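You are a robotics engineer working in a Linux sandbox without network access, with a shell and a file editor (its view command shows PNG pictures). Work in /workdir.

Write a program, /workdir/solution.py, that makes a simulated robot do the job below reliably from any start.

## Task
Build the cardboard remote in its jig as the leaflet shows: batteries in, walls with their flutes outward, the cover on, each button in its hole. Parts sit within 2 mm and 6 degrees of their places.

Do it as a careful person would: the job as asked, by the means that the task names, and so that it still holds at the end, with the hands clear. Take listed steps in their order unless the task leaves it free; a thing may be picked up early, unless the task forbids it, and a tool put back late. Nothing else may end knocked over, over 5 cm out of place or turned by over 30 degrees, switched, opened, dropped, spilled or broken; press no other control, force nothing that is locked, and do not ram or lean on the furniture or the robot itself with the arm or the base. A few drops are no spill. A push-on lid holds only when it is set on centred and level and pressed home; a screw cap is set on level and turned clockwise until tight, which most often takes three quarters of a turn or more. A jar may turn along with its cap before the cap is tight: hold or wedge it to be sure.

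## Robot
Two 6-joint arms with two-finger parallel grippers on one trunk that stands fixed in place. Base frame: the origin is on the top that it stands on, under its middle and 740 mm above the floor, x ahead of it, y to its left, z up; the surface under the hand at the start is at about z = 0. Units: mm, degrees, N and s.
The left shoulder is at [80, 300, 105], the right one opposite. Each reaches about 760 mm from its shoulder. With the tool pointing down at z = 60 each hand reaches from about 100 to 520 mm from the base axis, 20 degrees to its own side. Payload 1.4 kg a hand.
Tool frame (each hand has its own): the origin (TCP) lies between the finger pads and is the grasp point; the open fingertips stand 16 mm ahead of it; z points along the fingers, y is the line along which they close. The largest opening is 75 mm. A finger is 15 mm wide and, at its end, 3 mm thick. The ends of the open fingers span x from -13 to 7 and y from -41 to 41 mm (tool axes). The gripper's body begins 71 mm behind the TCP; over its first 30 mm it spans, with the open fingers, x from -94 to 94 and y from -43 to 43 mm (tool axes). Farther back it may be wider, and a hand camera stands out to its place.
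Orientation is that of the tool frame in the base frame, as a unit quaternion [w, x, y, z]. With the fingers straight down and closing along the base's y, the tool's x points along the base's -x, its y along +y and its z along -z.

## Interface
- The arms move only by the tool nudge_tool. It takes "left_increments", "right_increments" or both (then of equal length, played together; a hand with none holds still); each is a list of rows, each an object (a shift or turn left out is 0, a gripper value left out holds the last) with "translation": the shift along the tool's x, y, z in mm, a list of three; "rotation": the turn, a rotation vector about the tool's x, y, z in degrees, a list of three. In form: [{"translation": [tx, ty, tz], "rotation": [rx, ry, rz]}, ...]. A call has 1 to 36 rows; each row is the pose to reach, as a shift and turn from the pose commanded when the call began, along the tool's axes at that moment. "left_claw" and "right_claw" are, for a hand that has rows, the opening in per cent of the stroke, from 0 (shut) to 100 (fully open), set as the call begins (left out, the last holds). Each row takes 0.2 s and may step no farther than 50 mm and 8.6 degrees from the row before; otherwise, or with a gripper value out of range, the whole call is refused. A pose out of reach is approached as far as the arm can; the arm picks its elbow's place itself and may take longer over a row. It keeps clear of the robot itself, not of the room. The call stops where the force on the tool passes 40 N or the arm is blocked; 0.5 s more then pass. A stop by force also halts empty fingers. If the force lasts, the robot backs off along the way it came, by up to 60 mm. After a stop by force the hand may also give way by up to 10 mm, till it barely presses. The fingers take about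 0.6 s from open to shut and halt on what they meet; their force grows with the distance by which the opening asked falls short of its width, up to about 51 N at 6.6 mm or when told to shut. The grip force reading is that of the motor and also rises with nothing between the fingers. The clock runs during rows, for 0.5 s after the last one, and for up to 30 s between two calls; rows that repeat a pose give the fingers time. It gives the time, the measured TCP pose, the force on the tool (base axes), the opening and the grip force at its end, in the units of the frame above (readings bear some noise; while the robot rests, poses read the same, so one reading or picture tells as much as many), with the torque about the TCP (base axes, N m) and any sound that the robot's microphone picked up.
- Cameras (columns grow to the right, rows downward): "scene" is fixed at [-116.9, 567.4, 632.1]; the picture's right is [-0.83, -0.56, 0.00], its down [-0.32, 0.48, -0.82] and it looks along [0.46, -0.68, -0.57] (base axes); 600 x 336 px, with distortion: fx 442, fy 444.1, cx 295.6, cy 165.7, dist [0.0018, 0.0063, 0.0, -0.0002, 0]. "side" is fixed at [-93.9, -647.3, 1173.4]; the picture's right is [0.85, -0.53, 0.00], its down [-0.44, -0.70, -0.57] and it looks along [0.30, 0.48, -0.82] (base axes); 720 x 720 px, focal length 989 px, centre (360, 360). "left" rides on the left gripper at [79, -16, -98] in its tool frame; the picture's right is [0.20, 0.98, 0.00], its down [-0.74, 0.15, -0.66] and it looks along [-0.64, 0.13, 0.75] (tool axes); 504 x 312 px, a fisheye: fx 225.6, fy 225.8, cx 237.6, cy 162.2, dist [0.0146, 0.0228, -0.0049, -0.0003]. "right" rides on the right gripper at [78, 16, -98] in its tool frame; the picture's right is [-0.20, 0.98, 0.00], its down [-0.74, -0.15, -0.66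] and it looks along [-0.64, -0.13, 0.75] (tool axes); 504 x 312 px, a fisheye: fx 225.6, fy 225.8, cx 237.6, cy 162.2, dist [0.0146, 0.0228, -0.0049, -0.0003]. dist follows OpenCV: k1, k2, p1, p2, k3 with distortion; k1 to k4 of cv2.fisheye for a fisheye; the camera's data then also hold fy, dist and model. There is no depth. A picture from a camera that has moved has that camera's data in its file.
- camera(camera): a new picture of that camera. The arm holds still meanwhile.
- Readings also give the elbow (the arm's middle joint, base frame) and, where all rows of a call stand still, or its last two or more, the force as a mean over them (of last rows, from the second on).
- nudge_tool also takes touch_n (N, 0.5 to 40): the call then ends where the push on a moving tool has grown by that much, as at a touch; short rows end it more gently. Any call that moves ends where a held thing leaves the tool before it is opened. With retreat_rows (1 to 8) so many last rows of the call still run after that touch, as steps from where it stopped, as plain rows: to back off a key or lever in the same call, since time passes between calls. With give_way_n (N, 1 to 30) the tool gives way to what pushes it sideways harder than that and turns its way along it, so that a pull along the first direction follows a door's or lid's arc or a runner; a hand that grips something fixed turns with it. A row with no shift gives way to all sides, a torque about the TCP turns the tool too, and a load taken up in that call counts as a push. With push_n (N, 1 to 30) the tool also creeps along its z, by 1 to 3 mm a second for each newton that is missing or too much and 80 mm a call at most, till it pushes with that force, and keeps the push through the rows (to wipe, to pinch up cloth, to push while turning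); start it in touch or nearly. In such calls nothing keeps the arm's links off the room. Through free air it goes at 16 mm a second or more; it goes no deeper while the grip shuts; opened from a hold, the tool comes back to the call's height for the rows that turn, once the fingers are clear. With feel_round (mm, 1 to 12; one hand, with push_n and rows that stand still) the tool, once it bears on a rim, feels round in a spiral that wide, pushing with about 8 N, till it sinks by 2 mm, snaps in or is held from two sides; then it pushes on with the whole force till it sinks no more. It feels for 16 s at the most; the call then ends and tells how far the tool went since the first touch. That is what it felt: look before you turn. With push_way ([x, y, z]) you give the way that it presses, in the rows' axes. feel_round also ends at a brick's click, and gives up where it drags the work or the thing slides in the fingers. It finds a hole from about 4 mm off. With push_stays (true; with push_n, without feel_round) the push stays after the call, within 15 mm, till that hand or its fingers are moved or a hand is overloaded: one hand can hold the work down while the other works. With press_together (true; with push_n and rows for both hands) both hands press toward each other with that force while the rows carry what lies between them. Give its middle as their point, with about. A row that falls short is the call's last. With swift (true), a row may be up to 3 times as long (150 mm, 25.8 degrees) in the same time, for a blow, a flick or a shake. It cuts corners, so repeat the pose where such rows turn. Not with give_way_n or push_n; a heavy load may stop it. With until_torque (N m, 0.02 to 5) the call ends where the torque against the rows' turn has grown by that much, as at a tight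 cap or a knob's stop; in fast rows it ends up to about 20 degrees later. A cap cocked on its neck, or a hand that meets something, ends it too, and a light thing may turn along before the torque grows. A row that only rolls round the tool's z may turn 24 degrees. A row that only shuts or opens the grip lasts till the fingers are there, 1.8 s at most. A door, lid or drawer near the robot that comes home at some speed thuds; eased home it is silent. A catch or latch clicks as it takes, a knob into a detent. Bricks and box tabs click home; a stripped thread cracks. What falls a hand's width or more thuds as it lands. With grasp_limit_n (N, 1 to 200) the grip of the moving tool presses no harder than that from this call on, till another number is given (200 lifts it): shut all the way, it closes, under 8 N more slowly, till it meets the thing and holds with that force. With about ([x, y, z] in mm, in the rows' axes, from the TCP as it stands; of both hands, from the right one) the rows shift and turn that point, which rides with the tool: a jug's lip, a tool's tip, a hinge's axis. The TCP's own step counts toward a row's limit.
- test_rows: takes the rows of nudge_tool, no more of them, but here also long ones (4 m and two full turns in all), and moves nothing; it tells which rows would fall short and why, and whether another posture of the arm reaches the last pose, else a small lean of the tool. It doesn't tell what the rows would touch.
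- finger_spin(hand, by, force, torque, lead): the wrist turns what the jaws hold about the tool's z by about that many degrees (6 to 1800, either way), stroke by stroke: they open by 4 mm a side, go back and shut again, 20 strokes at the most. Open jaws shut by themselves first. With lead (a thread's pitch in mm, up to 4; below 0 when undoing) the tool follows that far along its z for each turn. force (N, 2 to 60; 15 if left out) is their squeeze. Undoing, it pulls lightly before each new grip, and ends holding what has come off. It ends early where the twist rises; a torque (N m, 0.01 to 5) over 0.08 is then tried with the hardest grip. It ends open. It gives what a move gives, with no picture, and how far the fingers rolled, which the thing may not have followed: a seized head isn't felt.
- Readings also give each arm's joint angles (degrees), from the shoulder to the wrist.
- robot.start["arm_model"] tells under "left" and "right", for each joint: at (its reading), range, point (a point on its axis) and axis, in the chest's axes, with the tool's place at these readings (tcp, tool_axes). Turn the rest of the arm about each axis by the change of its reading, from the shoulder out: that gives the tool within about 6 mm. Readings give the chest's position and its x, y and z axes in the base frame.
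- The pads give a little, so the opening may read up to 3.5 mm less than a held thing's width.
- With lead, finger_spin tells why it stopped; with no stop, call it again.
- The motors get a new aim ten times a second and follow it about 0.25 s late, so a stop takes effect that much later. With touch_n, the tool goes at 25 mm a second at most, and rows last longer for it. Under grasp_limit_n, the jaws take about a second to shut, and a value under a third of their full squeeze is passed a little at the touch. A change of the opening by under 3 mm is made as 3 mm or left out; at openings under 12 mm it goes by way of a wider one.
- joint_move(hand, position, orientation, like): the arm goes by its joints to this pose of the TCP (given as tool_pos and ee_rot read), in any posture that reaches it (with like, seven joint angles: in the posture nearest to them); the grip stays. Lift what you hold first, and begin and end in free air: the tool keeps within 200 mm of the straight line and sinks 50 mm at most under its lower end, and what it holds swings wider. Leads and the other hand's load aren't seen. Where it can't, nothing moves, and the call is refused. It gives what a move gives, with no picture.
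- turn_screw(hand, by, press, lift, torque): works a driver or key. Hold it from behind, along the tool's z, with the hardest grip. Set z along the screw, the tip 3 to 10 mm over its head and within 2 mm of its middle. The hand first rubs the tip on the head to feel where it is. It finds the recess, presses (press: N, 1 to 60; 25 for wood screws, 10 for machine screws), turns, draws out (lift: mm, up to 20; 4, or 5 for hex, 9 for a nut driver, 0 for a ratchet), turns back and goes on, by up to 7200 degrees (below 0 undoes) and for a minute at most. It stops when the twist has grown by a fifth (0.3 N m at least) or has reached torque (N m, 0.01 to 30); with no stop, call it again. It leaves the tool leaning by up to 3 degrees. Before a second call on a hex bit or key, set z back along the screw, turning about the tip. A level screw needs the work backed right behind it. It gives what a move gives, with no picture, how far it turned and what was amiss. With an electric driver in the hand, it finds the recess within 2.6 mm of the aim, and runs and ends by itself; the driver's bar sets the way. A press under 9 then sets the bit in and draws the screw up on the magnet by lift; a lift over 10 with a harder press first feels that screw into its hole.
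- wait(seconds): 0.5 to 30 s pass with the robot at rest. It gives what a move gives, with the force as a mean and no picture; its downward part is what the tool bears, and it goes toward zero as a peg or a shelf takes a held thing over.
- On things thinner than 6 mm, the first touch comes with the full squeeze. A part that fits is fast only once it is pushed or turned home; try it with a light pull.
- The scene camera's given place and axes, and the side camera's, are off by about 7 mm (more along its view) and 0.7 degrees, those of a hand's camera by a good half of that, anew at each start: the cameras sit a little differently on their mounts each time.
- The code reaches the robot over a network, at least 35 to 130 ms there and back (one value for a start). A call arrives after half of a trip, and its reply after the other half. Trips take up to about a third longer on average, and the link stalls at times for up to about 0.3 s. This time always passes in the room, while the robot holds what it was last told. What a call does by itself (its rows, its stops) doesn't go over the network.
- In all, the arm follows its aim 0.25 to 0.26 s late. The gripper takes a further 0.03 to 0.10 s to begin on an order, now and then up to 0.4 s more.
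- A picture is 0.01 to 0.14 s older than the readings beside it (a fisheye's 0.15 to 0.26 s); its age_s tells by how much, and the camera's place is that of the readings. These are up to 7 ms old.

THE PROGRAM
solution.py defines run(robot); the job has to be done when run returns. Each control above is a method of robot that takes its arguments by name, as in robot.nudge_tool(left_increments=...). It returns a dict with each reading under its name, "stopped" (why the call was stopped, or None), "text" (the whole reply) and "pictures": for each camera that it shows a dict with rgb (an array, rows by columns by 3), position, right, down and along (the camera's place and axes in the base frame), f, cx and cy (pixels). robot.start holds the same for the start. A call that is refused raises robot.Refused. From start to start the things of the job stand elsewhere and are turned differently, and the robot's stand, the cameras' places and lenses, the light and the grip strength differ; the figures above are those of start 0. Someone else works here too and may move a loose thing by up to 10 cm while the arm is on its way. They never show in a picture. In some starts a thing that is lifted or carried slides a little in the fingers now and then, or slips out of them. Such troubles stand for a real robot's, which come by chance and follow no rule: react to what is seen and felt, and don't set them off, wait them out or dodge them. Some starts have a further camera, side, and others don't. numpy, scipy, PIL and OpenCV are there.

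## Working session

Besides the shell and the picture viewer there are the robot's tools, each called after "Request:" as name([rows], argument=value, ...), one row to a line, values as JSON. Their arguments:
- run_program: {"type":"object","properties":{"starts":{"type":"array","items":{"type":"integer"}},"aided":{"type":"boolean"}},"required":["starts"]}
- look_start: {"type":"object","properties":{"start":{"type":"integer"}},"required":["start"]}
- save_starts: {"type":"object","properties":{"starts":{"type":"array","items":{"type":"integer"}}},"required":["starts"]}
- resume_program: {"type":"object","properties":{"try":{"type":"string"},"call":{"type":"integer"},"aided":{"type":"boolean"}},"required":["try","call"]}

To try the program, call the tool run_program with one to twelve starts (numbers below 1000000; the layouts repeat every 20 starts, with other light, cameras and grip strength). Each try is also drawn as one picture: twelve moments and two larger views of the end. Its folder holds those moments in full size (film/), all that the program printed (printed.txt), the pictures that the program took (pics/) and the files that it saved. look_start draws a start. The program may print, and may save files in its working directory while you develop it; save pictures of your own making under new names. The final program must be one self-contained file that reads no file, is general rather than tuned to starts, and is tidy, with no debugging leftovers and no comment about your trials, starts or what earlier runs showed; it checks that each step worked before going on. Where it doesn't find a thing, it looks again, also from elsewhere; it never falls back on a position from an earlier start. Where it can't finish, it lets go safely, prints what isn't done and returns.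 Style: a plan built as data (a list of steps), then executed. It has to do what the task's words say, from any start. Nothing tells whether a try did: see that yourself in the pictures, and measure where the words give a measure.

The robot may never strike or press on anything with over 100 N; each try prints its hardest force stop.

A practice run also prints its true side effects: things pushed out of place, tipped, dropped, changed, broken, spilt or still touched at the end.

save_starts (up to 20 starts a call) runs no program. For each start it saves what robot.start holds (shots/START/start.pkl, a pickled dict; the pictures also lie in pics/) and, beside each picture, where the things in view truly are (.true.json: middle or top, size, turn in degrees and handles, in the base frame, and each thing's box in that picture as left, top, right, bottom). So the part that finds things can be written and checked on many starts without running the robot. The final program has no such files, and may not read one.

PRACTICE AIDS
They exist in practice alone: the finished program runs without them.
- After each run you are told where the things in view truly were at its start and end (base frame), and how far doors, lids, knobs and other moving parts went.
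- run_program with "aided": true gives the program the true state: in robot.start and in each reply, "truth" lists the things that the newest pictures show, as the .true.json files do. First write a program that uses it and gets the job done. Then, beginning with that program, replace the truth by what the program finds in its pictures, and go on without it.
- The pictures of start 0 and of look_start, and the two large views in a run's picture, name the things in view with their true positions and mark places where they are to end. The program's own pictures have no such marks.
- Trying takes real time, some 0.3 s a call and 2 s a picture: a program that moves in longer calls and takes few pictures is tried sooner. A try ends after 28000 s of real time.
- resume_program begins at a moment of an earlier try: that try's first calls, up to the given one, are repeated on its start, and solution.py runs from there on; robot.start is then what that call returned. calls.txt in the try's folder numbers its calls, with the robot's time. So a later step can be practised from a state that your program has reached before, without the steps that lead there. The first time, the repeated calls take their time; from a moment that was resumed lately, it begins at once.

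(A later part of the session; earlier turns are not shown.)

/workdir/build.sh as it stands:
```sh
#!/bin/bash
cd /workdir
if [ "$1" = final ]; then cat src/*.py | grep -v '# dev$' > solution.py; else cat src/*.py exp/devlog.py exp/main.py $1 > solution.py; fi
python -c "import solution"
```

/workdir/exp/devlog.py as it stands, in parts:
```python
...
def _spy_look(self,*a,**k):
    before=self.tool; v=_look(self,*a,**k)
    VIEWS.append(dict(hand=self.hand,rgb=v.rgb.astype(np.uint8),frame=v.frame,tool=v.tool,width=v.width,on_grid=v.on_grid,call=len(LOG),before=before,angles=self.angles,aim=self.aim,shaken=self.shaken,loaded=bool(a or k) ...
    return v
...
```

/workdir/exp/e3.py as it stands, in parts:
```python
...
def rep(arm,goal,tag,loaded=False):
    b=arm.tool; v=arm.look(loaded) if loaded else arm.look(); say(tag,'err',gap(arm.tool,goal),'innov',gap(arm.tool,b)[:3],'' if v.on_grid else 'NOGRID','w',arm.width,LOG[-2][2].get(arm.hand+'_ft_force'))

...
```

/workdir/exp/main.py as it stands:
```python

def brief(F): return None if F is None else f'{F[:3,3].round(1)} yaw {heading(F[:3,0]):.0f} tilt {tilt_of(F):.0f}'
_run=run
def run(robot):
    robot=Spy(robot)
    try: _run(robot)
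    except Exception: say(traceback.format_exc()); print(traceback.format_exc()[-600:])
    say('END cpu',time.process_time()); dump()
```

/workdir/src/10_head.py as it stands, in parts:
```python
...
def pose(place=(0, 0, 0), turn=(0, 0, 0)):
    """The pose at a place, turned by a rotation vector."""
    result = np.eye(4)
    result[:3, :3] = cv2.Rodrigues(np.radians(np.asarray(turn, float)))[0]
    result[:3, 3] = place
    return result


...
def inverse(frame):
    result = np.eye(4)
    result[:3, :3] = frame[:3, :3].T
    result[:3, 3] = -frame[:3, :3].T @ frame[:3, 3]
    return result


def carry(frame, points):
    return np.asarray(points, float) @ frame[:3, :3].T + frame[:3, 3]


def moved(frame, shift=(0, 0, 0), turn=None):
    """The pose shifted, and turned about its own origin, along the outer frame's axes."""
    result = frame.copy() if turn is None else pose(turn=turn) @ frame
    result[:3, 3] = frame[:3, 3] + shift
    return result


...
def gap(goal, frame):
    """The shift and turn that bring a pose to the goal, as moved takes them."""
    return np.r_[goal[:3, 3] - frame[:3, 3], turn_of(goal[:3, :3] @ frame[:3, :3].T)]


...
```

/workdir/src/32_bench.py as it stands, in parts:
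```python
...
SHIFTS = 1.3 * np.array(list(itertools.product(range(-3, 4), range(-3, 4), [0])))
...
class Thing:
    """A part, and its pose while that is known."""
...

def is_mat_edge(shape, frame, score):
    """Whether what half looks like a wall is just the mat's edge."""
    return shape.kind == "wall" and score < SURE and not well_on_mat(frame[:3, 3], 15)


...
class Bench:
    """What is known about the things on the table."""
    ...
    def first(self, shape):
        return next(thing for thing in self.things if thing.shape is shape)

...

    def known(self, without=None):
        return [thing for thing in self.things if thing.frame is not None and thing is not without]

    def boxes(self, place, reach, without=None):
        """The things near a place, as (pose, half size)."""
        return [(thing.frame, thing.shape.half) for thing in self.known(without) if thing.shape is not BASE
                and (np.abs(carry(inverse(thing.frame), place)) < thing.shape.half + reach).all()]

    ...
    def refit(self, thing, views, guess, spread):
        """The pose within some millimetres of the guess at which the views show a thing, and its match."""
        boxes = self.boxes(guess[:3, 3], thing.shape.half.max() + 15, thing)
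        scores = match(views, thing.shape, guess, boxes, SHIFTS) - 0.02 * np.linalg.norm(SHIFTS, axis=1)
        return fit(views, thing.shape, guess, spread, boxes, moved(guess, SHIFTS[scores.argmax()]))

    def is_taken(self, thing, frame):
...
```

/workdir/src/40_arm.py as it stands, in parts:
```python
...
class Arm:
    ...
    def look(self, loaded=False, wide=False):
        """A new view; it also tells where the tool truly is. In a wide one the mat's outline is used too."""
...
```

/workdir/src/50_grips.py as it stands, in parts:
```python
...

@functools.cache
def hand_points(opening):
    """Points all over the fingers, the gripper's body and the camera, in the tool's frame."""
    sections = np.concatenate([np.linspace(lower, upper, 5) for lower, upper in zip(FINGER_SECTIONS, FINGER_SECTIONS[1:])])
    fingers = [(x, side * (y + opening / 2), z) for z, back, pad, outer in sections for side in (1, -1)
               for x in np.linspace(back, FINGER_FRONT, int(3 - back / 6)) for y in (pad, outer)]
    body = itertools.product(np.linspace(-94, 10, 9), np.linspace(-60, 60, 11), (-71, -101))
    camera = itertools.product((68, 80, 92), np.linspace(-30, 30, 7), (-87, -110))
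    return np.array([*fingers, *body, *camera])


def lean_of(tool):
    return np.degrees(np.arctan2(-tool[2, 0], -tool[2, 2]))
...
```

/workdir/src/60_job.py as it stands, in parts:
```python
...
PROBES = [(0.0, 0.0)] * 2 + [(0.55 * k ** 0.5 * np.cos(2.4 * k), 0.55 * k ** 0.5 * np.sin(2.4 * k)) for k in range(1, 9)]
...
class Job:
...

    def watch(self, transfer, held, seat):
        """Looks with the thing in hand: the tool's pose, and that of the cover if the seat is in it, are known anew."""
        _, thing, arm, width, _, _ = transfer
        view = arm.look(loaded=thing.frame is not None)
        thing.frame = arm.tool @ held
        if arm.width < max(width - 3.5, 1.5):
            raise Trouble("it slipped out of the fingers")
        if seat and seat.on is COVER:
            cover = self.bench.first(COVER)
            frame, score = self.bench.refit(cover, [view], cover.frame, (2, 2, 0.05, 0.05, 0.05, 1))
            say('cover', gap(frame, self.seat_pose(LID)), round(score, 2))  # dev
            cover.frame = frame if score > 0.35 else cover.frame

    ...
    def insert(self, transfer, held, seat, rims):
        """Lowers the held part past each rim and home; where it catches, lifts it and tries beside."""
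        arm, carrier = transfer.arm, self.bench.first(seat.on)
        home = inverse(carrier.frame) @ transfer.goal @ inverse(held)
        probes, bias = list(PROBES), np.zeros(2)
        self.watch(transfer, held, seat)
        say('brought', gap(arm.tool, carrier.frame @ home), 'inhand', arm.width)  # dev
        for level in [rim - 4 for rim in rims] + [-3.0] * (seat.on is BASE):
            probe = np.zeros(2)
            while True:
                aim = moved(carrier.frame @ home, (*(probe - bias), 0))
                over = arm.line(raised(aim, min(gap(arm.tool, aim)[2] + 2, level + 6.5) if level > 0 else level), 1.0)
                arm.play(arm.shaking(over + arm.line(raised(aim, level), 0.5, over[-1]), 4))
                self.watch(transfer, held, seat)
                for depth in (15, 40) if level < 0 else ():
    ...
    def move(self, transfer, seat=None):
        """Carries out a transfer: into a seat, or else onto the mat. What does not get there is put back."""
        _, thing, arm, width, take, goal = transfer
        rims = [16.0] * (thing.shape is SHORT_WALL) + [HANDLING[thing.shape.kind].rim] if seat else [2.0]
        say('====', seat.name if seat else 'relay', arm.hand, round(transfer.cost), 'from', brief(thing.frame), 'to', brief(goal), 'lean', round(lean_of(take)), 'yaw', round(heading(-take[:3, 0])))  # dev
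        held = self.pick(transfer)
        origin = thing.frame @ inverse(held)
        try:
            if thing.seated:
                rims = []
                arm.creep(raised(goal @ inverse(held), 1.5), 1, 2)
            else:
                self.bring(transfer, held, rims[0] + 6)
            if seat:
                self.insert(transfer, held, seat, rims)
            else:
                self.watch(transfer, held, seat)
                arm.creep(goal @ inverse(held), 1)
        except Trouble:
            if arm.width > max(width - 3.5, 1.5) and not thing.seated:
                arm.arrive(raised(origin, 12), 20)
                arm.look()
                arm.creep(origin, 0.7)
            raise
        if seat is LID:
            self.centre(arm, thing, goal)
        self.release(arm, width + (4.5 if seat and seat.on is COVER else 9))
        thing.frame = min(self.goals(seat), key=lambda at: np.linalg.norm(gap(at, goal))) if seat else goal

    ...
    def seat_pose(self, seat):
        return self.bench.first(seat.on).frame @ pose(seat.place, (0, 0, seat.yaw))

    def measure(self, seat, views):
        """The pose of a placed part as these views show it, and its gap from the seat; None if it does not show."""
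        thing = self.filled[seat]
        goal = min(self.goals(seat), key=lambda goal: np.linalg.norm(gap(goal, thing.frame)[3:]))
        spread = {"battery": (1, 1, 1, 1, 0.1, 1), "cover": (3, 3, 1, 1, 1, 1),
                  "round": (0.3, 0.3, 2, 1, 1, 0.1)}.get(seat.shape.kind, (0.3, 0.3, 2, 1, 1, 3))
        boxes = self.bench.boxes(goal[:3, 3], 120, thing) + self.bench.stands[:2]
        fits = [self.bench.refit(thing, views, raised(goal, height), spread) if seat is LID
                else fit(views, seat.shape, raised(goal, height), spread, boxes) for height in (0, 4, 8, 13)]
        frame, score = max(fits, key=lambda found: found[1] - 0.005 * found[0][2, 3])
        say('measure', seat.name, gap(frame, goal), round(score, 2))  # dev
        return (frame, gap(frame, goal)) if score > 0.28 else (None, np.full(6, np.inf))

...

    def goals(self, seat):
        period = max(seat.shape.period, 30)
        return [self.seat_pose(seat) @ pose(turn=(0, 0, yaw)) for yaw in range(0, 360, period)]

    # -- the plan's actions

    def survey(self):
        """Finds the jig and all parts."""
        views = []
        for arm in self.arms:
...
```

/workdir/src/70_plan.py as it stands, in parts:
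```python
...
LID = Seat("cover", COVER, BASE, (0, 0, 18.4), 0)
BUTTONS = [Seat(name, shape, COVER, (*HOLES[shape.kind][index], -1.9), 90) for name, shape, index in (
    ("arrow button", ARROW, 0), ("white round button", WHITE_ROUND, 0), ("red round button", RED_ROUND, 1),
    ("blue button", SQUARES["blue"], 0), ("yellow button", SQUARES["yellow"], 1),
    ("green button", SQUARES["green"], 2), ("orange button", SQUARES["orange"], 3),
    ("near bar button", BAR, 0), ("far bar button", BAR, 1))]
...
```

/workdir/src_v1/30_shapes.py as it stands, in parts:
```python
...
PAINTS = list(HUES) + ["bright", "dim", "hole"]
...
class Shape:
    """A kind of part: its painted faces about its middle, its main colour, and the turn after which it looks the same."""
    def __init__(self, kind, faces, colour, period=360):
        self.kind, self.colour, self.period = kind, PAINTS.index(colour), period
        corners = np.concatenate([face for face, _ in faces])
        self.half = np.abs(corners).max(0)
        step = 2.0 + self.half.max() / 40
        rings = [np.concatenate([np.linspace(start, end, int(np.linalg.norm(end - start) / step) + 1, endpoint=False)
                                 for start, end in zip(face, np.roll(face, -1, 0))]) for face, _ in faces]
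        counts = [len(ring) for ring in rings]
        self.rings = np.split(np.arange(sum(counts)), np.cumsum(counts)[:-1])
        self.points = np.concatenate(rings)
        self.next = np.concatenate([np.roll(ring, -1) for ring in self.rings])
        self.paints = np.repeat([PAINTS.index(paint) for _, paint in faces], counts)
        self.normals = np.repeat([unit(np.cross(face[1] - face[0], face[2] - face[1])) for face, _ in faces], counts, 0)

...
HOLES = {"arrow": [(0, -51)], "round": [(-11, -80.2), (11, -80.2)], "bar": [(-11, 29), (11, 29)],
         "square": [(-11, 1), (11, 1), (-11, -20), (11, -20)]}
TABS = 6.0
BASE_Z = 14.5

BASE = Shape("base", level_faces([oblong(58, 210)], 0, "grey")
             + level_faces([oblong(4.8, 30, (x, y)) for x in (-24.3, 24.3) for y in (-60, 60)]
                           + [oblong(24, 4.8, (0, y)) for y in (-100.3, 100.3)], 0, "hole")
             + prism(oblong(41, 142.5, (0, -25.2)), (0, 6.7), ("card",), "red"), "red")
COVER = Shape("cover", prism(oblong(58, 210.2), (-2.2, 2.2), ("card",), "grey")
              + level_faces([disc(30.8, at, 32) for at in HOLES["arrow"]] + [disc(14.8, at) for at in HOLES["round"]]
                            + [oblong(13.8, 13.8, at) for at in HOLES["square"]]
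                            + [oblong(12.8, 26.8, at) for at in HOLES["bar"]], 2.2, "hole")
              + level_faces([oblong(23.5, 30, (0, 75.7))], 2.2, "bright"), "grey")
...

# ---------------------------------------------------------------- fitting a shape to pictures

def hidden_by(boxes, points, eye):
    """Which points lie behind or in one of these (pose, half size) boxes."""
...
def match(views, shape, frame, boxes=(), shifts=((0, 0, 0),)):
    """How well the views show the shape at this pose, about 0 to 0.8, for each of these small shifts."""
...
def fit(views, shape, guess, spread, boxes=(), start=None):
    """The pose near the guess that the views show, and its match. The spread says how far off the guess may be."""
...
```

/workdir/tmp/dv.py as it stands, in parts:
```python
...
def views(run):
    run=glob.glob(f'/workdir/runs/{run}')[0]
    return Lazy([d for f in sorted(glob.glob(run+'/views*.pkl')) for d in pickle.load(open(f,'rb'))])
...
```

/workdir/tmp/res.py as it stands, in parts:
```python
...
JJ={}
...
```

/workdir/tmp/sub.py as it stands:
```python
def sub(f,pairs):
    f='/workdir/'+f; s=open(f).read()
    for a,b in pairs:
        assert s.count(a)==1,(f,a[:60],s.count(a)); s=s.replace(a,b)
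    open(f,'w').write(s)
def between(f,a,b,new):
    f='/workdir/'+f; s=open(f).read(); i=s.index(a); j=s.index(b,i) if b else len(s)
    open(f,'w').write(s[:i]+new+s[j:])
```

View /workdir/tmp/a.png

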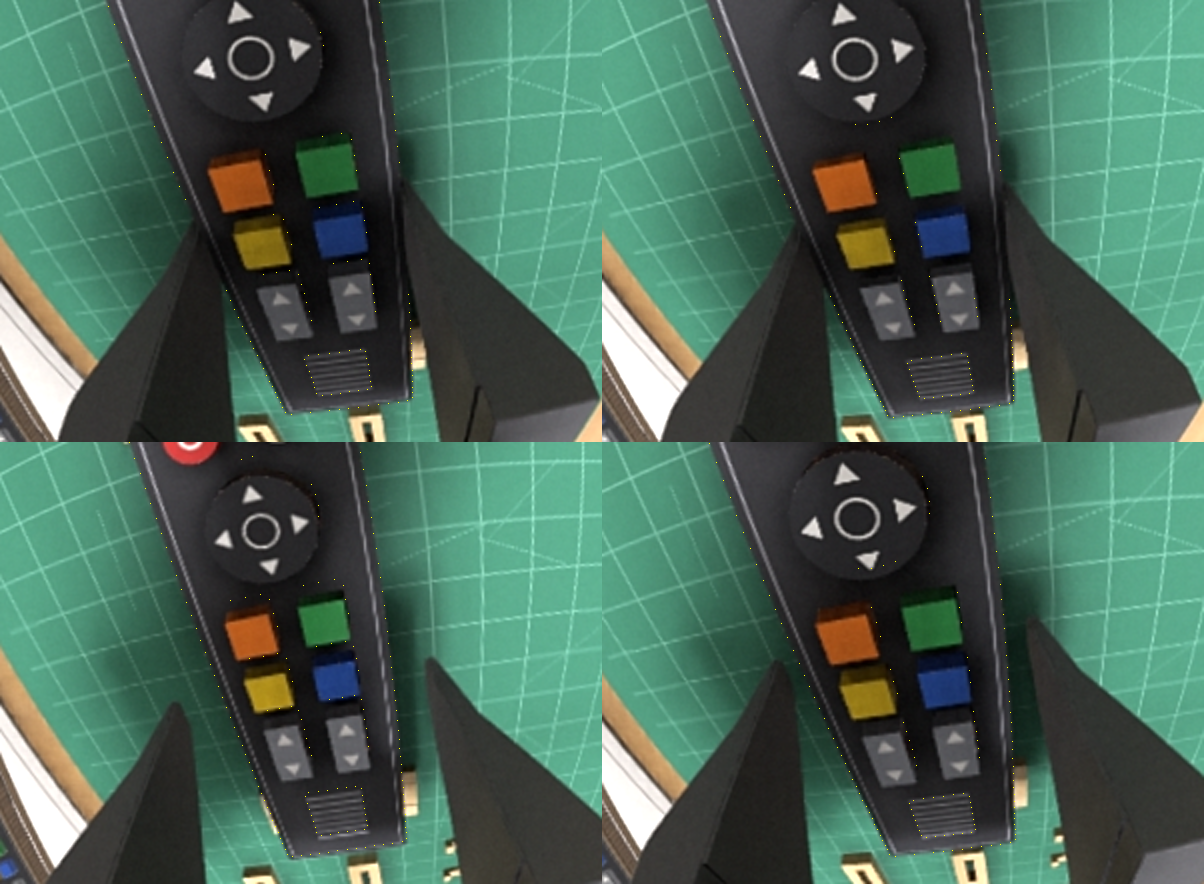

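```bash
cd /workdir/tmp && python - <<'E'
from sub import *
sub('src/30_shapes.py',[('''        self.kind, self.colour, self.period = kind, PAINTS.index(colour), period
''','''        self.kind, self.faces, self.colour, self.period = kind, faces, PAINTS.index(colour), period
'''),
('''

# ---------------------------------------------------------------- fitting a shape''','''

@functools.cache
def cover_with(buttons):
    """The cover as it looks with these (shape, hole) buttons in it."""
    top = COVER.half[2]
    faces = [(carry(pose((*hole, BUTTON_Z), (0, 0, 90)), face), paint) for shape, hole in buttons for face, paint in shape.faces]
    heads = [(np.maximum(face, (-np.inf, -np.inf, top)), paint) for face, paint in faces if face[:, 2].max() > top]
    return Shape("cover", COVER.faces + heads, "grey")


# ---------------------------------------------------------------- fitting a shape'''),
('BASE_Z = 14.5\n','BASE_Z = 14.5\nBUTTON_Z = -1.9\n')])
sub('src/70_plan.py',[('[index], -1.9)','[index], BUTTON_Z)'),('1))]\n\n\n\ndef','1))]\n\n\ndef')])
sub('src/32_bench.py',[('''    def known(self, without=None):
        return [thing for thing in self.things if thing.frame is not None and thing is not without]

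    def boxes(self, place, reach, without=None):''','''    def known(self, *without):
        return [thing for thing in self.things if thing.frame is not None and thing not in without]

    def boxes(self, place, reach, *without):'''),
('for thing in self.known(without) if thing.shape is not BASE','for thing in self.known(*without) if thing.shape is not BASE'),
('''        boxes = self.boxes(guess[:3, 3], thing.shape.half.max() + 15, thing)
        scores = match(views, thing.shape, guess, boxes, SHIFTS) - 0.02 * np.linalg.norm(SHIFTS, axis=1)
        return fit(views, thing.shape, guess, spread, boxes, moved(guess, SHIFTS[scores.argmax()]))
''','''        riders = [other for other in self.known() if thing.shape is COVER and other.seated and other.shape.kind in HOLES]
        shape = cover_with(tuple((rider.shape, nearest_hole(rider, guess)) for rider in riders)) if riders else thing.shape
        boxes = self.boxes(guess[:3, 3], shape.half.max() + 15, thing, *riders)
        scores = match(views, shape, guess, boxes, SHIFTS) - 0.02 * np.linalg.norm(SHIFTS, axis=1)
        return fit(views, shape, guess, spread, boxes, moved(guess, SHIFTS[scores.argmax()]))
'''),
('''def is_mat_edge(''','''def nearest_hole(thing, cover):
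    return min(HOLES[thing.shape.kind], key=lambda hole: np.linalg.norm(carry(cover, (*hole, 0)) - thing.frame[:3, 3]))


def is_mat_edge(''')])
E
cat > t41.py <<'E'
from dv import *
import re,time
from res import JJ
R='017_start109'; V=views(R); L=pickle.load(open(f'/workdir/runs/{R}/log.pkl','rb')); J=JJ[9]
cover=Thing(COVER); cover.frame=pose((0,0,32.9)); B=Bench([cover])
for s in BUTTONS:
    t=Thing(s.shape); t.frame=cover.frame@pose(s.place,(0,0,90)); t.seated=True; B.things.append(t)
E=[]
for i in range(4,len(V),2):
    v=V[i]; T=[np.array(t['centre'])-J for t in L[v.call-1][2]['truth'] if 'cover' in t['name']]
    t0=time.time(); F,sc=B.refit(cover,[v],cover.frame,(2,2,.1,.1,.1,1))
    if T: E.append([*(F[:3,3]-T[0]-(0,0,2.5)),sc,time.time()-t0])
E=np.array(E); print(E.mean(0),E.std(0),np.abs(E).max(0),E.min(0),len(E)); print(E[np.abs(E[:,:2]).max(1)>.6])
E
python t41.py
```

```text
[-0.01  0.05 -0.35  0.8   0.07] [0.28 0.42 0.56 0.02 0.01] [0.63 0.97 2.66 0.83 0.1 ] [-0.63 -0.97 -2.66  0.68  0.05] 112
[[ 0.11 -0.66 -0.55  0.79  0.07]
 [-0.22 -0.79  0.42  0.8   0.07]
 [-0.16  0.96 -0.69  0.8   0.07]
 [ 0.13  0.65 -0.45  0.79  0.07]
 [ 0.24 -0.7  -0.45  0.8   0.07]
 [-0.14  0.65 -0.65  0.8   0.07]
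 [-0.51  0.83  0.21  0.8   0.07]
 [-0.58  0.94  0.26  0.81  0.07]
 [ 0.13 -0.81 -1.23  0.78  0.07]
 [-0.63  0.57 -0.64  0.81  0.06]
 [-0.15  0.66 -0.61  0.8   0.06]
 [-0.09  0.61  0.23  0.8   0.06]
 [-0.08  0.65  0.22  0.81  0.07]
 [-0.61  0.85 -0.63  0.82  0.06]
 [-0.62 -0.4   0.35  0.82  0.07]
 [-0.61 -0.27 -1.47  0.79  0.06]
 [ 0.28 -0.61 -0.41  0.81  0.06]
 [ 0.37  0.64 -0.53  0.82  0.07]
 [ 0.39  0.7   0.22  0.81  0.07]
 [ 0.4   0.7   0.24  0.81  0.06]
 [-0.02  0.74  0.35  0.8   0.06]
 [-0.28 -0.97 -0.48  0.81  0.06]
 [-0.6   0.77 -0.7   0.81  0.07]]
```

```bash
cd /workdir/tmp && python - <<'E'
from sub import *
sub('src/60_job.py',[('def watch(self, transfer, held, seat):','def watch(self, transfer, held, seat, loaded=True):'),
('arm.look(loaded=thing.frame is not None)','arm.look(loaded)'),
('''        probes, bias = list(PROBES), np.zeros(2)
        self.watch(transfer, held, seat)
''','''        probes, bias = list(PROBES), np.zeros(2)
'''),
('''            if seat:
                self.insert(transfer, held, seat, rims)
            else:
                self.watch(transfer, held, seat)
''','''            self.watch(transfer, held, seat, loaded=thing.seated)
            if seat:
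                self.insert(transfer, held, seat, rims)
            else:
'''),
('''        arm, carrier = transfer.arm, self.bench.first(seat.on)
        home = inverse(carrier.frame) @ transfer.goal @ inverse(held)
''','''        arm, carrier = transfer.arm, self.bench.first(seat.on)
        home = inverse(carrier.frame) @ self.nearest_goal(seat, transfer.goal) @ inverse(held)
'''),
('min(self.goals(seat), key=lambda at: np.linalg.norm(gap(at, goal))) if seat','self.nearest_goal(seat, goal) if seat'),
('min(self.goals(seat), key=lambda goal: np.linalg.norm(gap(goal, thing.frame)[3:]))','self.nearest_goal(seat, thing.frame)'),
('''    def goals(self, seat):
        period = max(seat.shape.period, 30)
        return [self.seat_pose(seat) @ pose(turn=(0, 0, yaw)) for yaw in range(0, 360, period)]

''',''),
('''    def measure(self, seat, views):''','''    def goals(self, seat):
        """All poses in which a part sits right."""
        period = max(seat.shape.period, 30)
        return [self.seat_pose(seat) @ pose(turn=(0, 0, yaw)) for yaw in range(0, 360, period)]

    def nearest_goal(self, seat, frame):
        return min(self.goals(seat), key=lambda goal: np.linalg.norm(gap(goal, frame)[3:]))

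    def measure(self, seat, views):''')])
E
cd .. && sed -i 's/loaded=bool(a or k)/loaded=bool((a and a[0]) or k.get("loaded"))/' exp/devlog.py && ./build.sh
```

```text
(no output)
```

Request:
run_program(starts=[201,204,205,206,207,211,212,219], aided=true)

```text
start 201: the program ran to its end; ended at 960 s after 435 calls; force stops 0; side effects: none; picture: runs/018_start201/film.png
truly, at the start (base frame, mm): long wall middle [449.0, 330.0, 21.0], turned 90.0 degrees; long wall middle [384.0, 330.0, 21.0], turned -90.0 degrees; short wall middle [304.0, 345.0, 21.0], turned 0.0 degrees; short wall middle [304.0, 405.0, 21.0], turned -180.0 degrees; battery middle [324.0, 265.0, 16.0], turned -135.0 degrees; battery middle [276.0, 265.0, 16.0], turned -135.0 degrees; keypad cover middle [454.0, -140.0, 20.0], turned -90.0 degrees; round button middle [299.0, 20.0, 18.0], turned 68.0 degrees; round button middle [327.0, -131.0, 18.0], turned -114.0 degrees; arrow button middle [314.0, -225.0, 18.0], turned -90.0 degrees; square button middle [306.0, -15.0, 18.0], turned -67.0 degrees; square button middle [352.0, -240.0, 18.0], turned 136.0 degrees; square button middle [513.0, -133.0, 18.0], turned 13.0 degrees; square button middle [326.0, 197.0, 18.0], turned -113.0 degrees; bar button middle [380.0, -145.0, 18.0], turned 167.0 degrees; bar button middle [295.0, -92.0, 18.0], turned 75.0 degrees
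truly, at the end (base frame, mm): long wall middle [414.0, 95.0, 20.0], turned 90.0 degrees; long wall middle [364.0, 95.0, 20.0], turned -90.0 degrees; short wall middle [389.0, -5.0, 20.0], turned 0.0 degrees; short wall middle [389.0, 196.0, 20.0], turned -180.0 degrees; battery middle [378.0, 164.0, 20.0], turned -101.0 degrees; battery middle [399.0, 164.0, 20.0], turned -101.0 degrees; keypad cover middle [389.0, 95.0, 30.0], turned -90.0 degrees; round button middle [400.0, 15.0, 31.0], turned -173.0 degrees; round button middle [379.0, 15.0, 31.0], turned 158.0 degrees; arrow button middle [389.0, 44.0, 31.0], turned -180.0 degrees; square button middle [400.0, 75.0, 31.0], turned -90.0 degrees; square button middle [378.0, 75.0, 31.0], turned -180.0 degrees; square button middle [400.0, 96.0, 31.0], turned 90.0 degrees; square button middle [378.0, 96.0, 31.0], turned -90.0 degrees; bar button middle [399.0, 125.0, 31.0], turned 90.0 degrees; bar button middle [378.0, 124.0, 31.0], turned 90.0 degrees
The remote is built.

start 204: the program ran to its end; ended at 1849 s after 864 calls; force stops 0; side effects: none; picture: runs/018_start204/film.png
truly, at the start (base frame, mm): long wall middle [449.0, 330.0, 21.0], turned 90.0 degrees; long wall middle [384.0, 330.0, 21.0], turned -90.0 degrees; short wall middle [304.0, 345.0, 21.0], turned 0.0 degrees; short wall middle [304.0, 405.0, 21.0], turned 180.0 degrees; battery middle [324.0, 265.0, 16.0], turned -142.0 degrees; battery middle [276.0, 265.0, 16.0], turned -142.0 degrees; keypad cover middle [454.0, -140.0, 20.0], turned -90.0 degrees; round button middle [299.0, 59.0, 18.0], turned 89.0 degrees; round button middle [513.0, -218.0, 18.0], turned -58.0 degrees; arrow button middle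 [371.0, -136.0, 18.0], turned -4.0 degrees; square button middle [393.0, -55.0, 18.0], turned -116.0 degrees; square button middle [338.0, 28.0, 18.0], turned 157.0 degrees; square button middle [514.0, -126.0, 18.0], turned -159.0 degrees; square button middle [324.0, 136.0, 18.0], turned -5.0 degrees; bar button middle [394.0, -181.0, 18.0], turned 92.0 degrees; bar button middle [363.0, -235.0, 18.0], turned 162.0 degrees
truly, at the end (base frame, mm): long wall middle [414.0, 95.0, 20.0], turned 90.0 degrees; long wall middle [365.0, 95.0, 20.0], turned -90.0 degrees; short wall middle [390.0, -6.0, 20.0], turned 0.0 degrees; short wall middle [389.0, 195.0, 20.0], turned -180.0 degrees; battery middle [379.0, 163.0, 20.0], turned -103.0 degrees; battery middle [400.0, 163.0, 20.0], turned -103.0 degrees; keypad cover middle [389.0, 95.0, 30.0], turned -90.0 degrees; round button middle [400.0, 15.0, 31.0], turned 23.0 degrees; round button middle [378.0, 15.0, 31.0], turned -22.0 degrees; arrow button middle [389.0, 44.0, 31.0], turned -90.0 degrees; square button middle [400.0, 75.0, 31.0], turned -180.0 degrees; square button middle [378.0, 75.0, 31.0], turned -180.0 degrees; square button middle [400.0, 96.0, 31.0], turned -180.0 degrees; square button middle [378.0, 96.0, 31.0], turned 0.0 degrees; bar button middle [377.0, 124.0, 31.0], turned 90.0 degrees; bar button middle [400.0, 123.0, 31.0], turned 90.0 degrees
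The white round button does not sit well; putting it right.
The white round button: it is no longer where it was; looking again.
The white round button: it is no longer where it was; looking again.
The white round button: it is no longer where it was; looking again.
The white round button: it is no longer where it was; looking again.
Could not check the whole remote: it could not be put in.
Not done: check the whole remote.

start 205: the program ran to its end; ended at 968 s after 455 calls; force stops 0; side effects: none; picture: runs/018_start205/film.png
truly, at the start (base frame, mm): long wall middle [399.0, 230.0, 21.0], turned 90.0 degrees; long wall middle [334.0, 230.0, 21.0], turned -90.0 degrees; short wall middle [254.0, 245.0, 21.0], turned 0.0 degrees; short wall middle [254.0, 305.0, 21.0], turned -180.0 degrees; battery middle [274.0, 165.0, 16.0], turned -134.0 degrees; battery middle [226.0, 165.0, 16.0], turned -134.0 degrees; keypad cover middle [404.0, -240.0, 20.0], turned -90.0 degrees; round button middle [270.0, 63.0, 18.0], turned 135.0 degrees; round button middle [336.0, -272.0, 18.0], turned -143.0 degrees; arrow button middle [264.0, -325.0, 18.0], turned -90.0 degrees; square button middle [489.0, -293.0, 7.0], turned 41.0 degrees; square button middle [281.0, -283.0, 18.0], turned 51.0 degrees; square button middle [313.0, -306.0, 18.0], turned 61.0 degrees; square button middle [332.0, -217.0, 18.0], turned -34.0 degrees; bar button middle [287.0, -240.0, 18.0], turned -155.0 degrees; bar button middle [262.0, -84.0, 18.0], turned 59.0 degrees
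truly, at the end (base frame, mm): long wall middle [364.0, -5.0, 20.0], turned 90.0 degrees; long wall middle [314.0, -5.0, 20.0], turned -90.0 degrees; short wall middle [340.0, -105.0, 20.0], turned 0.0 degrees; short wall middle [340.0, 96.0, 20.0], turned 180.0 degrees; battery middle [329.0, 63.0, 20.0], turned 0.0 degrees; battery middle [350.0, 63.0, 20.0], turned 0.0 degrees; keypad cover middle [339.0, -5.0, 30.0], turned -90.0 degrees; round button middle [350.0, -85.0, 31.0], turned 135.0 degrees; round button middle [328.0, -85.0, 31.0], turned -136.0 degrees; arrow button middle [339.0, -56.0, 31.0], turned -90.0 degrees; square button middle [350.0, -25.0, 31.0], turned -90.0 degrees; square button middle [328.0, -25.0, 31.0], turned 90.0 degrees; square button middle [350.0, -4.0, 31.0], turned 90.0 degrees; square button middle [328.0, -4.0, 31.0], turned 0.0 degrees; bar button middle [350.0, 24.0, 31.0], turned -90.0 degrees; bar button middle [328.0, 24.0, 31.0], turned 90.0 degrees
The remote is built.

start 206: the program ran to its end; ended at 892 s after 407 calls; force stops 0; side effects: none; picture: runs/018_start206/film.png
truly, at the start (base frame, mm): long wall middle [449.0, 280.0, 21.0], turned 90.0 degrees; long wall middle [384.0, 280.0, 21.0], turned -90.0 degrees; short wall middle [304.0, 295.0, 21.0], turned 0.0 degrees; short wall middle [304.0, 355.0, 21.0], turned 180.0 degrees; battery middle [324.0, 215.0, 16.0], turned -134.0 degrees; battery middle [276.0, 215.0, 16.0], turned -134.0 degrees; keypad cover middle [454.0, -190.0, 20.0], turned -90.0 degrees; round button middle [325.0, 34.0, 18.0], turned 58.0 degrees; round button middle [296.0, -31.0, 18.0], turned -30.0 degrees; arrow button middle [340.0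, -278.0, 18.0], turned -84.0 degrees; square button middle [382.0, -87.0, 18.0], turned 115.0 degrees; square button middle [298.0, 85.0, 18.0], turned 45.0 degrees; square button middle [399.0, -304.0, 18.0], turned 6.0 degrees; square button middle [309.0, -71.0, 18.0], turned 22.0 degrees; bar button middle [335.0, -191.0, 18.0], turned 64.0 degrees; bar button middle [318.0, -148.0, 18.0], turned -132.0 degrees
truly, at the end (base frame, mm): long wall middle [414.0, 45.0, 20.0], turned 90.0 degrees; long wall middle [364.0, 45.0, 20.0], turned -90.0 degrees; short wall middle [389.0, -55.0, 20.0], turned 0.0 degrees; short wall middle [388.0, 146.0, 20.0], turned -180.0 degrees; battery middle [379.0, 115.0, 20.0], turned -112.0 degrees; battery middle [399.0, 114.0, 20.0], turned -1.0 degrees; keypad cover middle [390.0, 44.0, 30.0], turned -90.0 degrees; round button middle [401.0, -35.0, 31.0], turned 90.0 degrees; round button middle [379.0, -35.0, 31.0], turned 0.0 degrees; arrow button middle [389.0, -6.0, 31.0], turned -90.0 degrees; square button middle [401.0, 25.0, 31.0], turned 90.0 degrees; square button middle [379.0, 25.0, 31.0], turned 0.0 degrees; square button middle [401.0, 46.0, 31.0], turned 0.0 degrees; square button middle [379.0, 46.0, 31.0], turned 0.0 degrees; bar button middle [400.0, 73.0, 31.0], turned 90.0 degrees; bar button middle [379.0, 74.0, 31.0], turned -90.0 degrees
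The remote is built.

start 207: the program ran to its end; ended at 988 s after 471 calls; force stops 0; side effects: none; picture: runs/018_start207/film.png
truly, at the start (base frame, mm): long wall middle [399.0, 380.0, 21.0], turned 90.0 degrees; long wall middle [334.0, 380.0, 21.0], turned -90.0 degrees; short wall middle [254.0, 395.0, 21.0], turned 0.0 degrees; short wall middle [254.0, 455.0, 21.0], turned 180.0 degrees; battery middle [274.0, 315.0, 16.0], turned -134.0 degrees; battery middle [226.0, 315.0, 16.0], turned -134.0 degrees; keypad cover middle [404.0, -90.0, 20.0], turned -90.0 degrees; round button middle [328.0, -101.0, 18.0], turned -32.0 degrees; round button middle [270.0, 58.0, 18.0], turned -31.0 degrees; arrow button middle [248.0, -7.0, 18.0], turned 58.0 degrees; square button middle [291.0, -39.0, 18.0], turned 40.0 degrees; square button middle [297.0, 14.0, 18.0], turned 82.0 degrees; square button middle [324.0, -177.0, 18.0], turned -90.0 degrees; square button middle [267.0, 177.0, 18.0], turned -168.0 degrees; bar button middle [456.0, -122.0, 18.0], turned -64.0 degrees; bar button middle [246.0, 220.0, 18.0], turned 104.0 degrees
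truly, at the end (base frame, mm): long wall middle [364.0, 145.0, 20.0], turned 90.0 degrees; long wall middle [314.0, 145.0, 20.0], turned -90.0 degrees; short wall middle [339.0, 44.0, 20.0], turned 0.0 degrees; short wall middle [339.0, 245.0, 20.0], turned 180.0 degrees; battery middle [349.0, 213.0, 20.0], turned -107.0 degrees; battery middle [328.0, 214.0, 20.0], turned -180.0 degrees; keypad cover middle [339.0, 145.0, 30.0], turned -90.0 degrees; round button middle [351.0, 65.0, 31.0], turned -112.0 degrees; round button middle [328.0, 65.0, 31.0], turned -23.0 degrees; arrow button middle [339.0, 93.0, 31.0], turned 90.0 degrees; square button middle [350.0, 125.0, 31.0], turned 90.0 degrees; square button middle [328.0, 125.0, 31.0], turned 90.0 degrees; square button middle [350.0, 146.0, 31.0], turned 0.0 degrees; square button middle [328.0, 146.0, 31.0], turned -180.0 degrees; bar button middle [350.0, 174.0, 31.0], turned -90.0 degrees; bar button middle [328.0, 174.0, 31.0], turned 90.0 degrees
The cover does not sit well; putting it right.
The remote is built.

start 211: the program ran to its end; ended at 843 s after 373 calls; force stops 0; side effects: none; picture: runs/018_start211/film.png
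truly, at the start (base frame, mm): long wall middle [449.0, 180.0, 21.0], turned 90.0 degrees; long wall middle [384.0, 180.0, 21.0], turned -90.0 degrees; short wall middle [304.0, 195.0, 21.0], turned 0.0 degrees; short wall middle [304.0, 255.0, 21.0], turned 180.0 degrees; battery middle [324.0, 115.0, 16.0], turned -139.0 degrees; battery middle [276.0, 115.0, 16.0], turned -139.0 degrees; keypad cover middle [454.0, -290.0, 20.0], turned -90.0 degrees; round button middle [318.0, -369.0, 18.0], turned -90.0 degrees; round button middle [315.0, -105.0, 18.0], turned 175.0 degrees; arrow button middle [379.0, -253.0, 18.0], turned 119.0 degrees; square button middle [518.0, -308.0, 18.0], turned -53.0 degrees; square button middle [302.0, 11.0, 18.0], turned -83.0 degrees; square button middle [385.0, -335.0, 18.0], turned 135.0 degrees; square button middle [309.0, -58.0, 18.0], turned -127.0 degrees; bar button middle [373.0, -379.0, 18.0], turned -91.0 degrees; bar button middle [371.0, -294.0, 18.0], turned -170.0 degrees
truly, at the end (base frame, mm): long wall middle [414.0, -54.0, 20.0], turned 90.0 degrees; long wall middle [365.0, -55.0, 20.0], turned -90.0 degrees; short wall middle [390.0, -155.0, 20.0], turned 0.0 degrees; short wall middle [389.0, 46.0, 20.0], turned 180.0 degrees; battery middle [379.0, 14.0, 20.0], turned -109.0 degrees; battery middle [399.0, 14.0, 20.0], turned -109.0 degrees; keypad cover middle [389.0, -56.0, 30.0], turned -90.0 degrees; round button middle [401.0, -135.0, 31.0], turned -90.0 degrees; round button middle [379.0, -135.0, 31.0], turned -180.0 degrees; arrow button middle [390.0, -106.0, 31.0], turned 90.0 degrees; square button middle [401.0, -75.0, 31.0], turned 0.0 degrees; square button middle [379.0, -75.0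, 31.0], turned -90.0 degrees; square button middle [400.0, -54.0, 31.0], turned -180.0 degrees; square button middle [378.0, -54.0, 31.0], turned -180.0 degrees; bar button middle [400.0, -26.0, 31.0], turned -90.0 degrees; bar button middle [378.0, -26.0, 31.0], turned -90.0 degrees
The remote is built.

start 212: the program ran to its end; ended at 1284 s after 604 calls; force stops 0; side effects: none; picture: runs/018_start212/film.png
truly, at the start (base frame, mm): long wall middle [399.0, 230.0, 21.0], turned 90.0 degrees; long wall middle [334.0, 230.0, 21.0], turned -90.0 degrees; short wall middle [254.0, 245.0, 21.0], turned 0.0 degrees; short wall middle [254.0, 305.0, 21.0], turned 180.0 degrees; battery middle [274.0, 165.0, 16.0], turned -137.0 degrees; battery middle [226.0, 165.0, 16.0], turned -137.0 degrees; keypad cover middle [404.0, -240.0, 20.0], turned -90.0 degrees; round button middle [266.0, -10.0, 18.0], turned 170.0 degrees; round button middle [272.0, -108.0, 18.0], turned -134.0 degrees; arrow button middle [290.0, -339.0, 18.0], turned 25.0 degrees; square button middle [351.0, -283.0, 18.0], turned -9.0 degrees; square button middle [295.0, -167.0, 18.0], turned -132.0 degrees; square button middle [457.0, -309.0, 18.0], turned -156.0 degrees; square button middle [354.0, -221.0, 18.0], turned -70.0 degrees; bar button middle [275.0, -235.0, 18.0], turned -104.0 degrees; bar button middle [244.0, -145.0, 18.0], turned -157.0 degrees
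truly, at the end (base frame, mm): long wall middle [363.0, -5.0, 20.0], turned 90.0 degrees; long wall middle [314.0, -5.0, 20.0], turned -90.0 degrees; short wall middle [339.0, -105.0, 20.0], turned 0.0 degrees; short wall middle [338.0, 96.0, 20.0], turned 180.0 degrees; battery middle [349.0, 63.0, 20.0], turned -105.0 degrees; battery middle [329.0, 64.0, 20.0], turned -105.0 degrees; keypad cover middle [338.0, -5.0, 30.0], turned -90.0 degrees; round button middle [350.0, -85.0, 31.0], turned -180.0 degrees; round button middle [328.0, -85.0, 31.0], turned -135.0 degrees; arrow button middle [339.0, -56.0, 31.0], turned 90.0 degrees; square button middle [350.0, -25.0, 31.0], turned 0.0 degrees; square button middle [328.0, -25.0, 31.0], turned -90.0 degrees; square button middle [350.0, -4.0, 31.0], turned -180.0 degrees; square button middle [328.0, -4.0, 31.0], turned -90.0 degrees; bar button middle [350.0, 24.0, 31.0], turned -90.0 degrees; bar button middle [328.0, 24.0, 31.0], turned -90.0 degrees
The short wall by the pad: it does not go in; looking again.
The cover: the right arm was stopped: stopped in row 7 (right hand): the held thing left the tool; the commanded pose is now the measured one; looking again.
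The cover: it does not go in; looking again.
The cover does not sit well; putting it right.
The cover does not sit well; putting it right.
The remote is built.

start 219: the program ran to its end; ended at 1012 s after 464 calls; force stops 0; side effects: none; picture: runs/018_start219/film.png
truly, at the start (base frame, mm): long wall middle [449.0, 380.0, 21.0], turned 90.0 degrees; long wall middle [384.0, 380.0, 21.0], turned -90.0 degrees; short wall middle [304.0, 395.0, 21.0], turned 0.0 degrees; short wall middle [304.0, 455.0, 21.0], turned 180.0 degrees; battery middle [324.0, 315.0, 16.0], turned -134.0 degrees; battery middle [276.0, 315.0, 16.0], turned -134.0 degrees; keypad cover middle [454.0, -90.0, 20.0], turned -90.0 degrees; round button middle [326.0, 37.0, 18.0], turned 51.0 degrees; round button middle [369.0, -1.0, 18.0], turned 7.0 degrees; arrow button middle [353.0, -89.0, 18.0], turned 178.0 degrees; square button middle [397.0, -93.0, 18.0], turned 12.0 degrees; square button middle [320.0, 213.0, 18.0], turned 178.0 degrees; square button middle [360.0, -219.0, 7.0], turned -166.0 degrees; square button middle [366.0, -39.0, 18.0], turned -75.0 degrees; bar button middle [320.0, -10.0, 18.0], turned -70.0 degrees; bar button middle [304.0, 85.0, 18.0], turned -58.0 degrees
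truly, at the end (base frame, mm): long wall middle [414.0, 145.0, 20.0], turned 90.0 degrees; long wall middle [365.0, 145.0, 20.0], turned -90.0 degrees; short wall middle [389.0, 45.0, 20.0], turned 0.0 degrees; short wall middle [390.0, 246.0, 20.0], turned 180.0 degrees; battery middle [399.0, 214.0, 20.0], turned -110.0 degrees; battery middle [379.0, 214.0, 20.0], turned 179.0 degrees; keypad cover middle [389.0, 145.0, 30.0], turned -90.0 degrees; round button middle [400.0, 65.0, 31.0], turned 22.0 degrees; round button middle [378.0, 65.0, 31.0], turned -23.0 degrees; arrow button middle [390.0, 94.0, 31.0], turned 180.0 degrees; square button middle [400.0, 125.0, 31.0], turned 0.0 degrees; square button middle [378.0, 125.0, 31.0], turned -180.0 degrees; square button middle [400.0, 146.0, 31.0], turned -90.0 degrees; square button middle [378.0, 146.0, 31.0], turned -90.0 degrees; bar button middle [400.0, 173.0, 31.0], turned -90.0 degrees; bar button middle [378.0, 174.0, 31.0], turned -90.0 degrees
The blue button: it is no longer where it was; looking again.
The remote is built.
```

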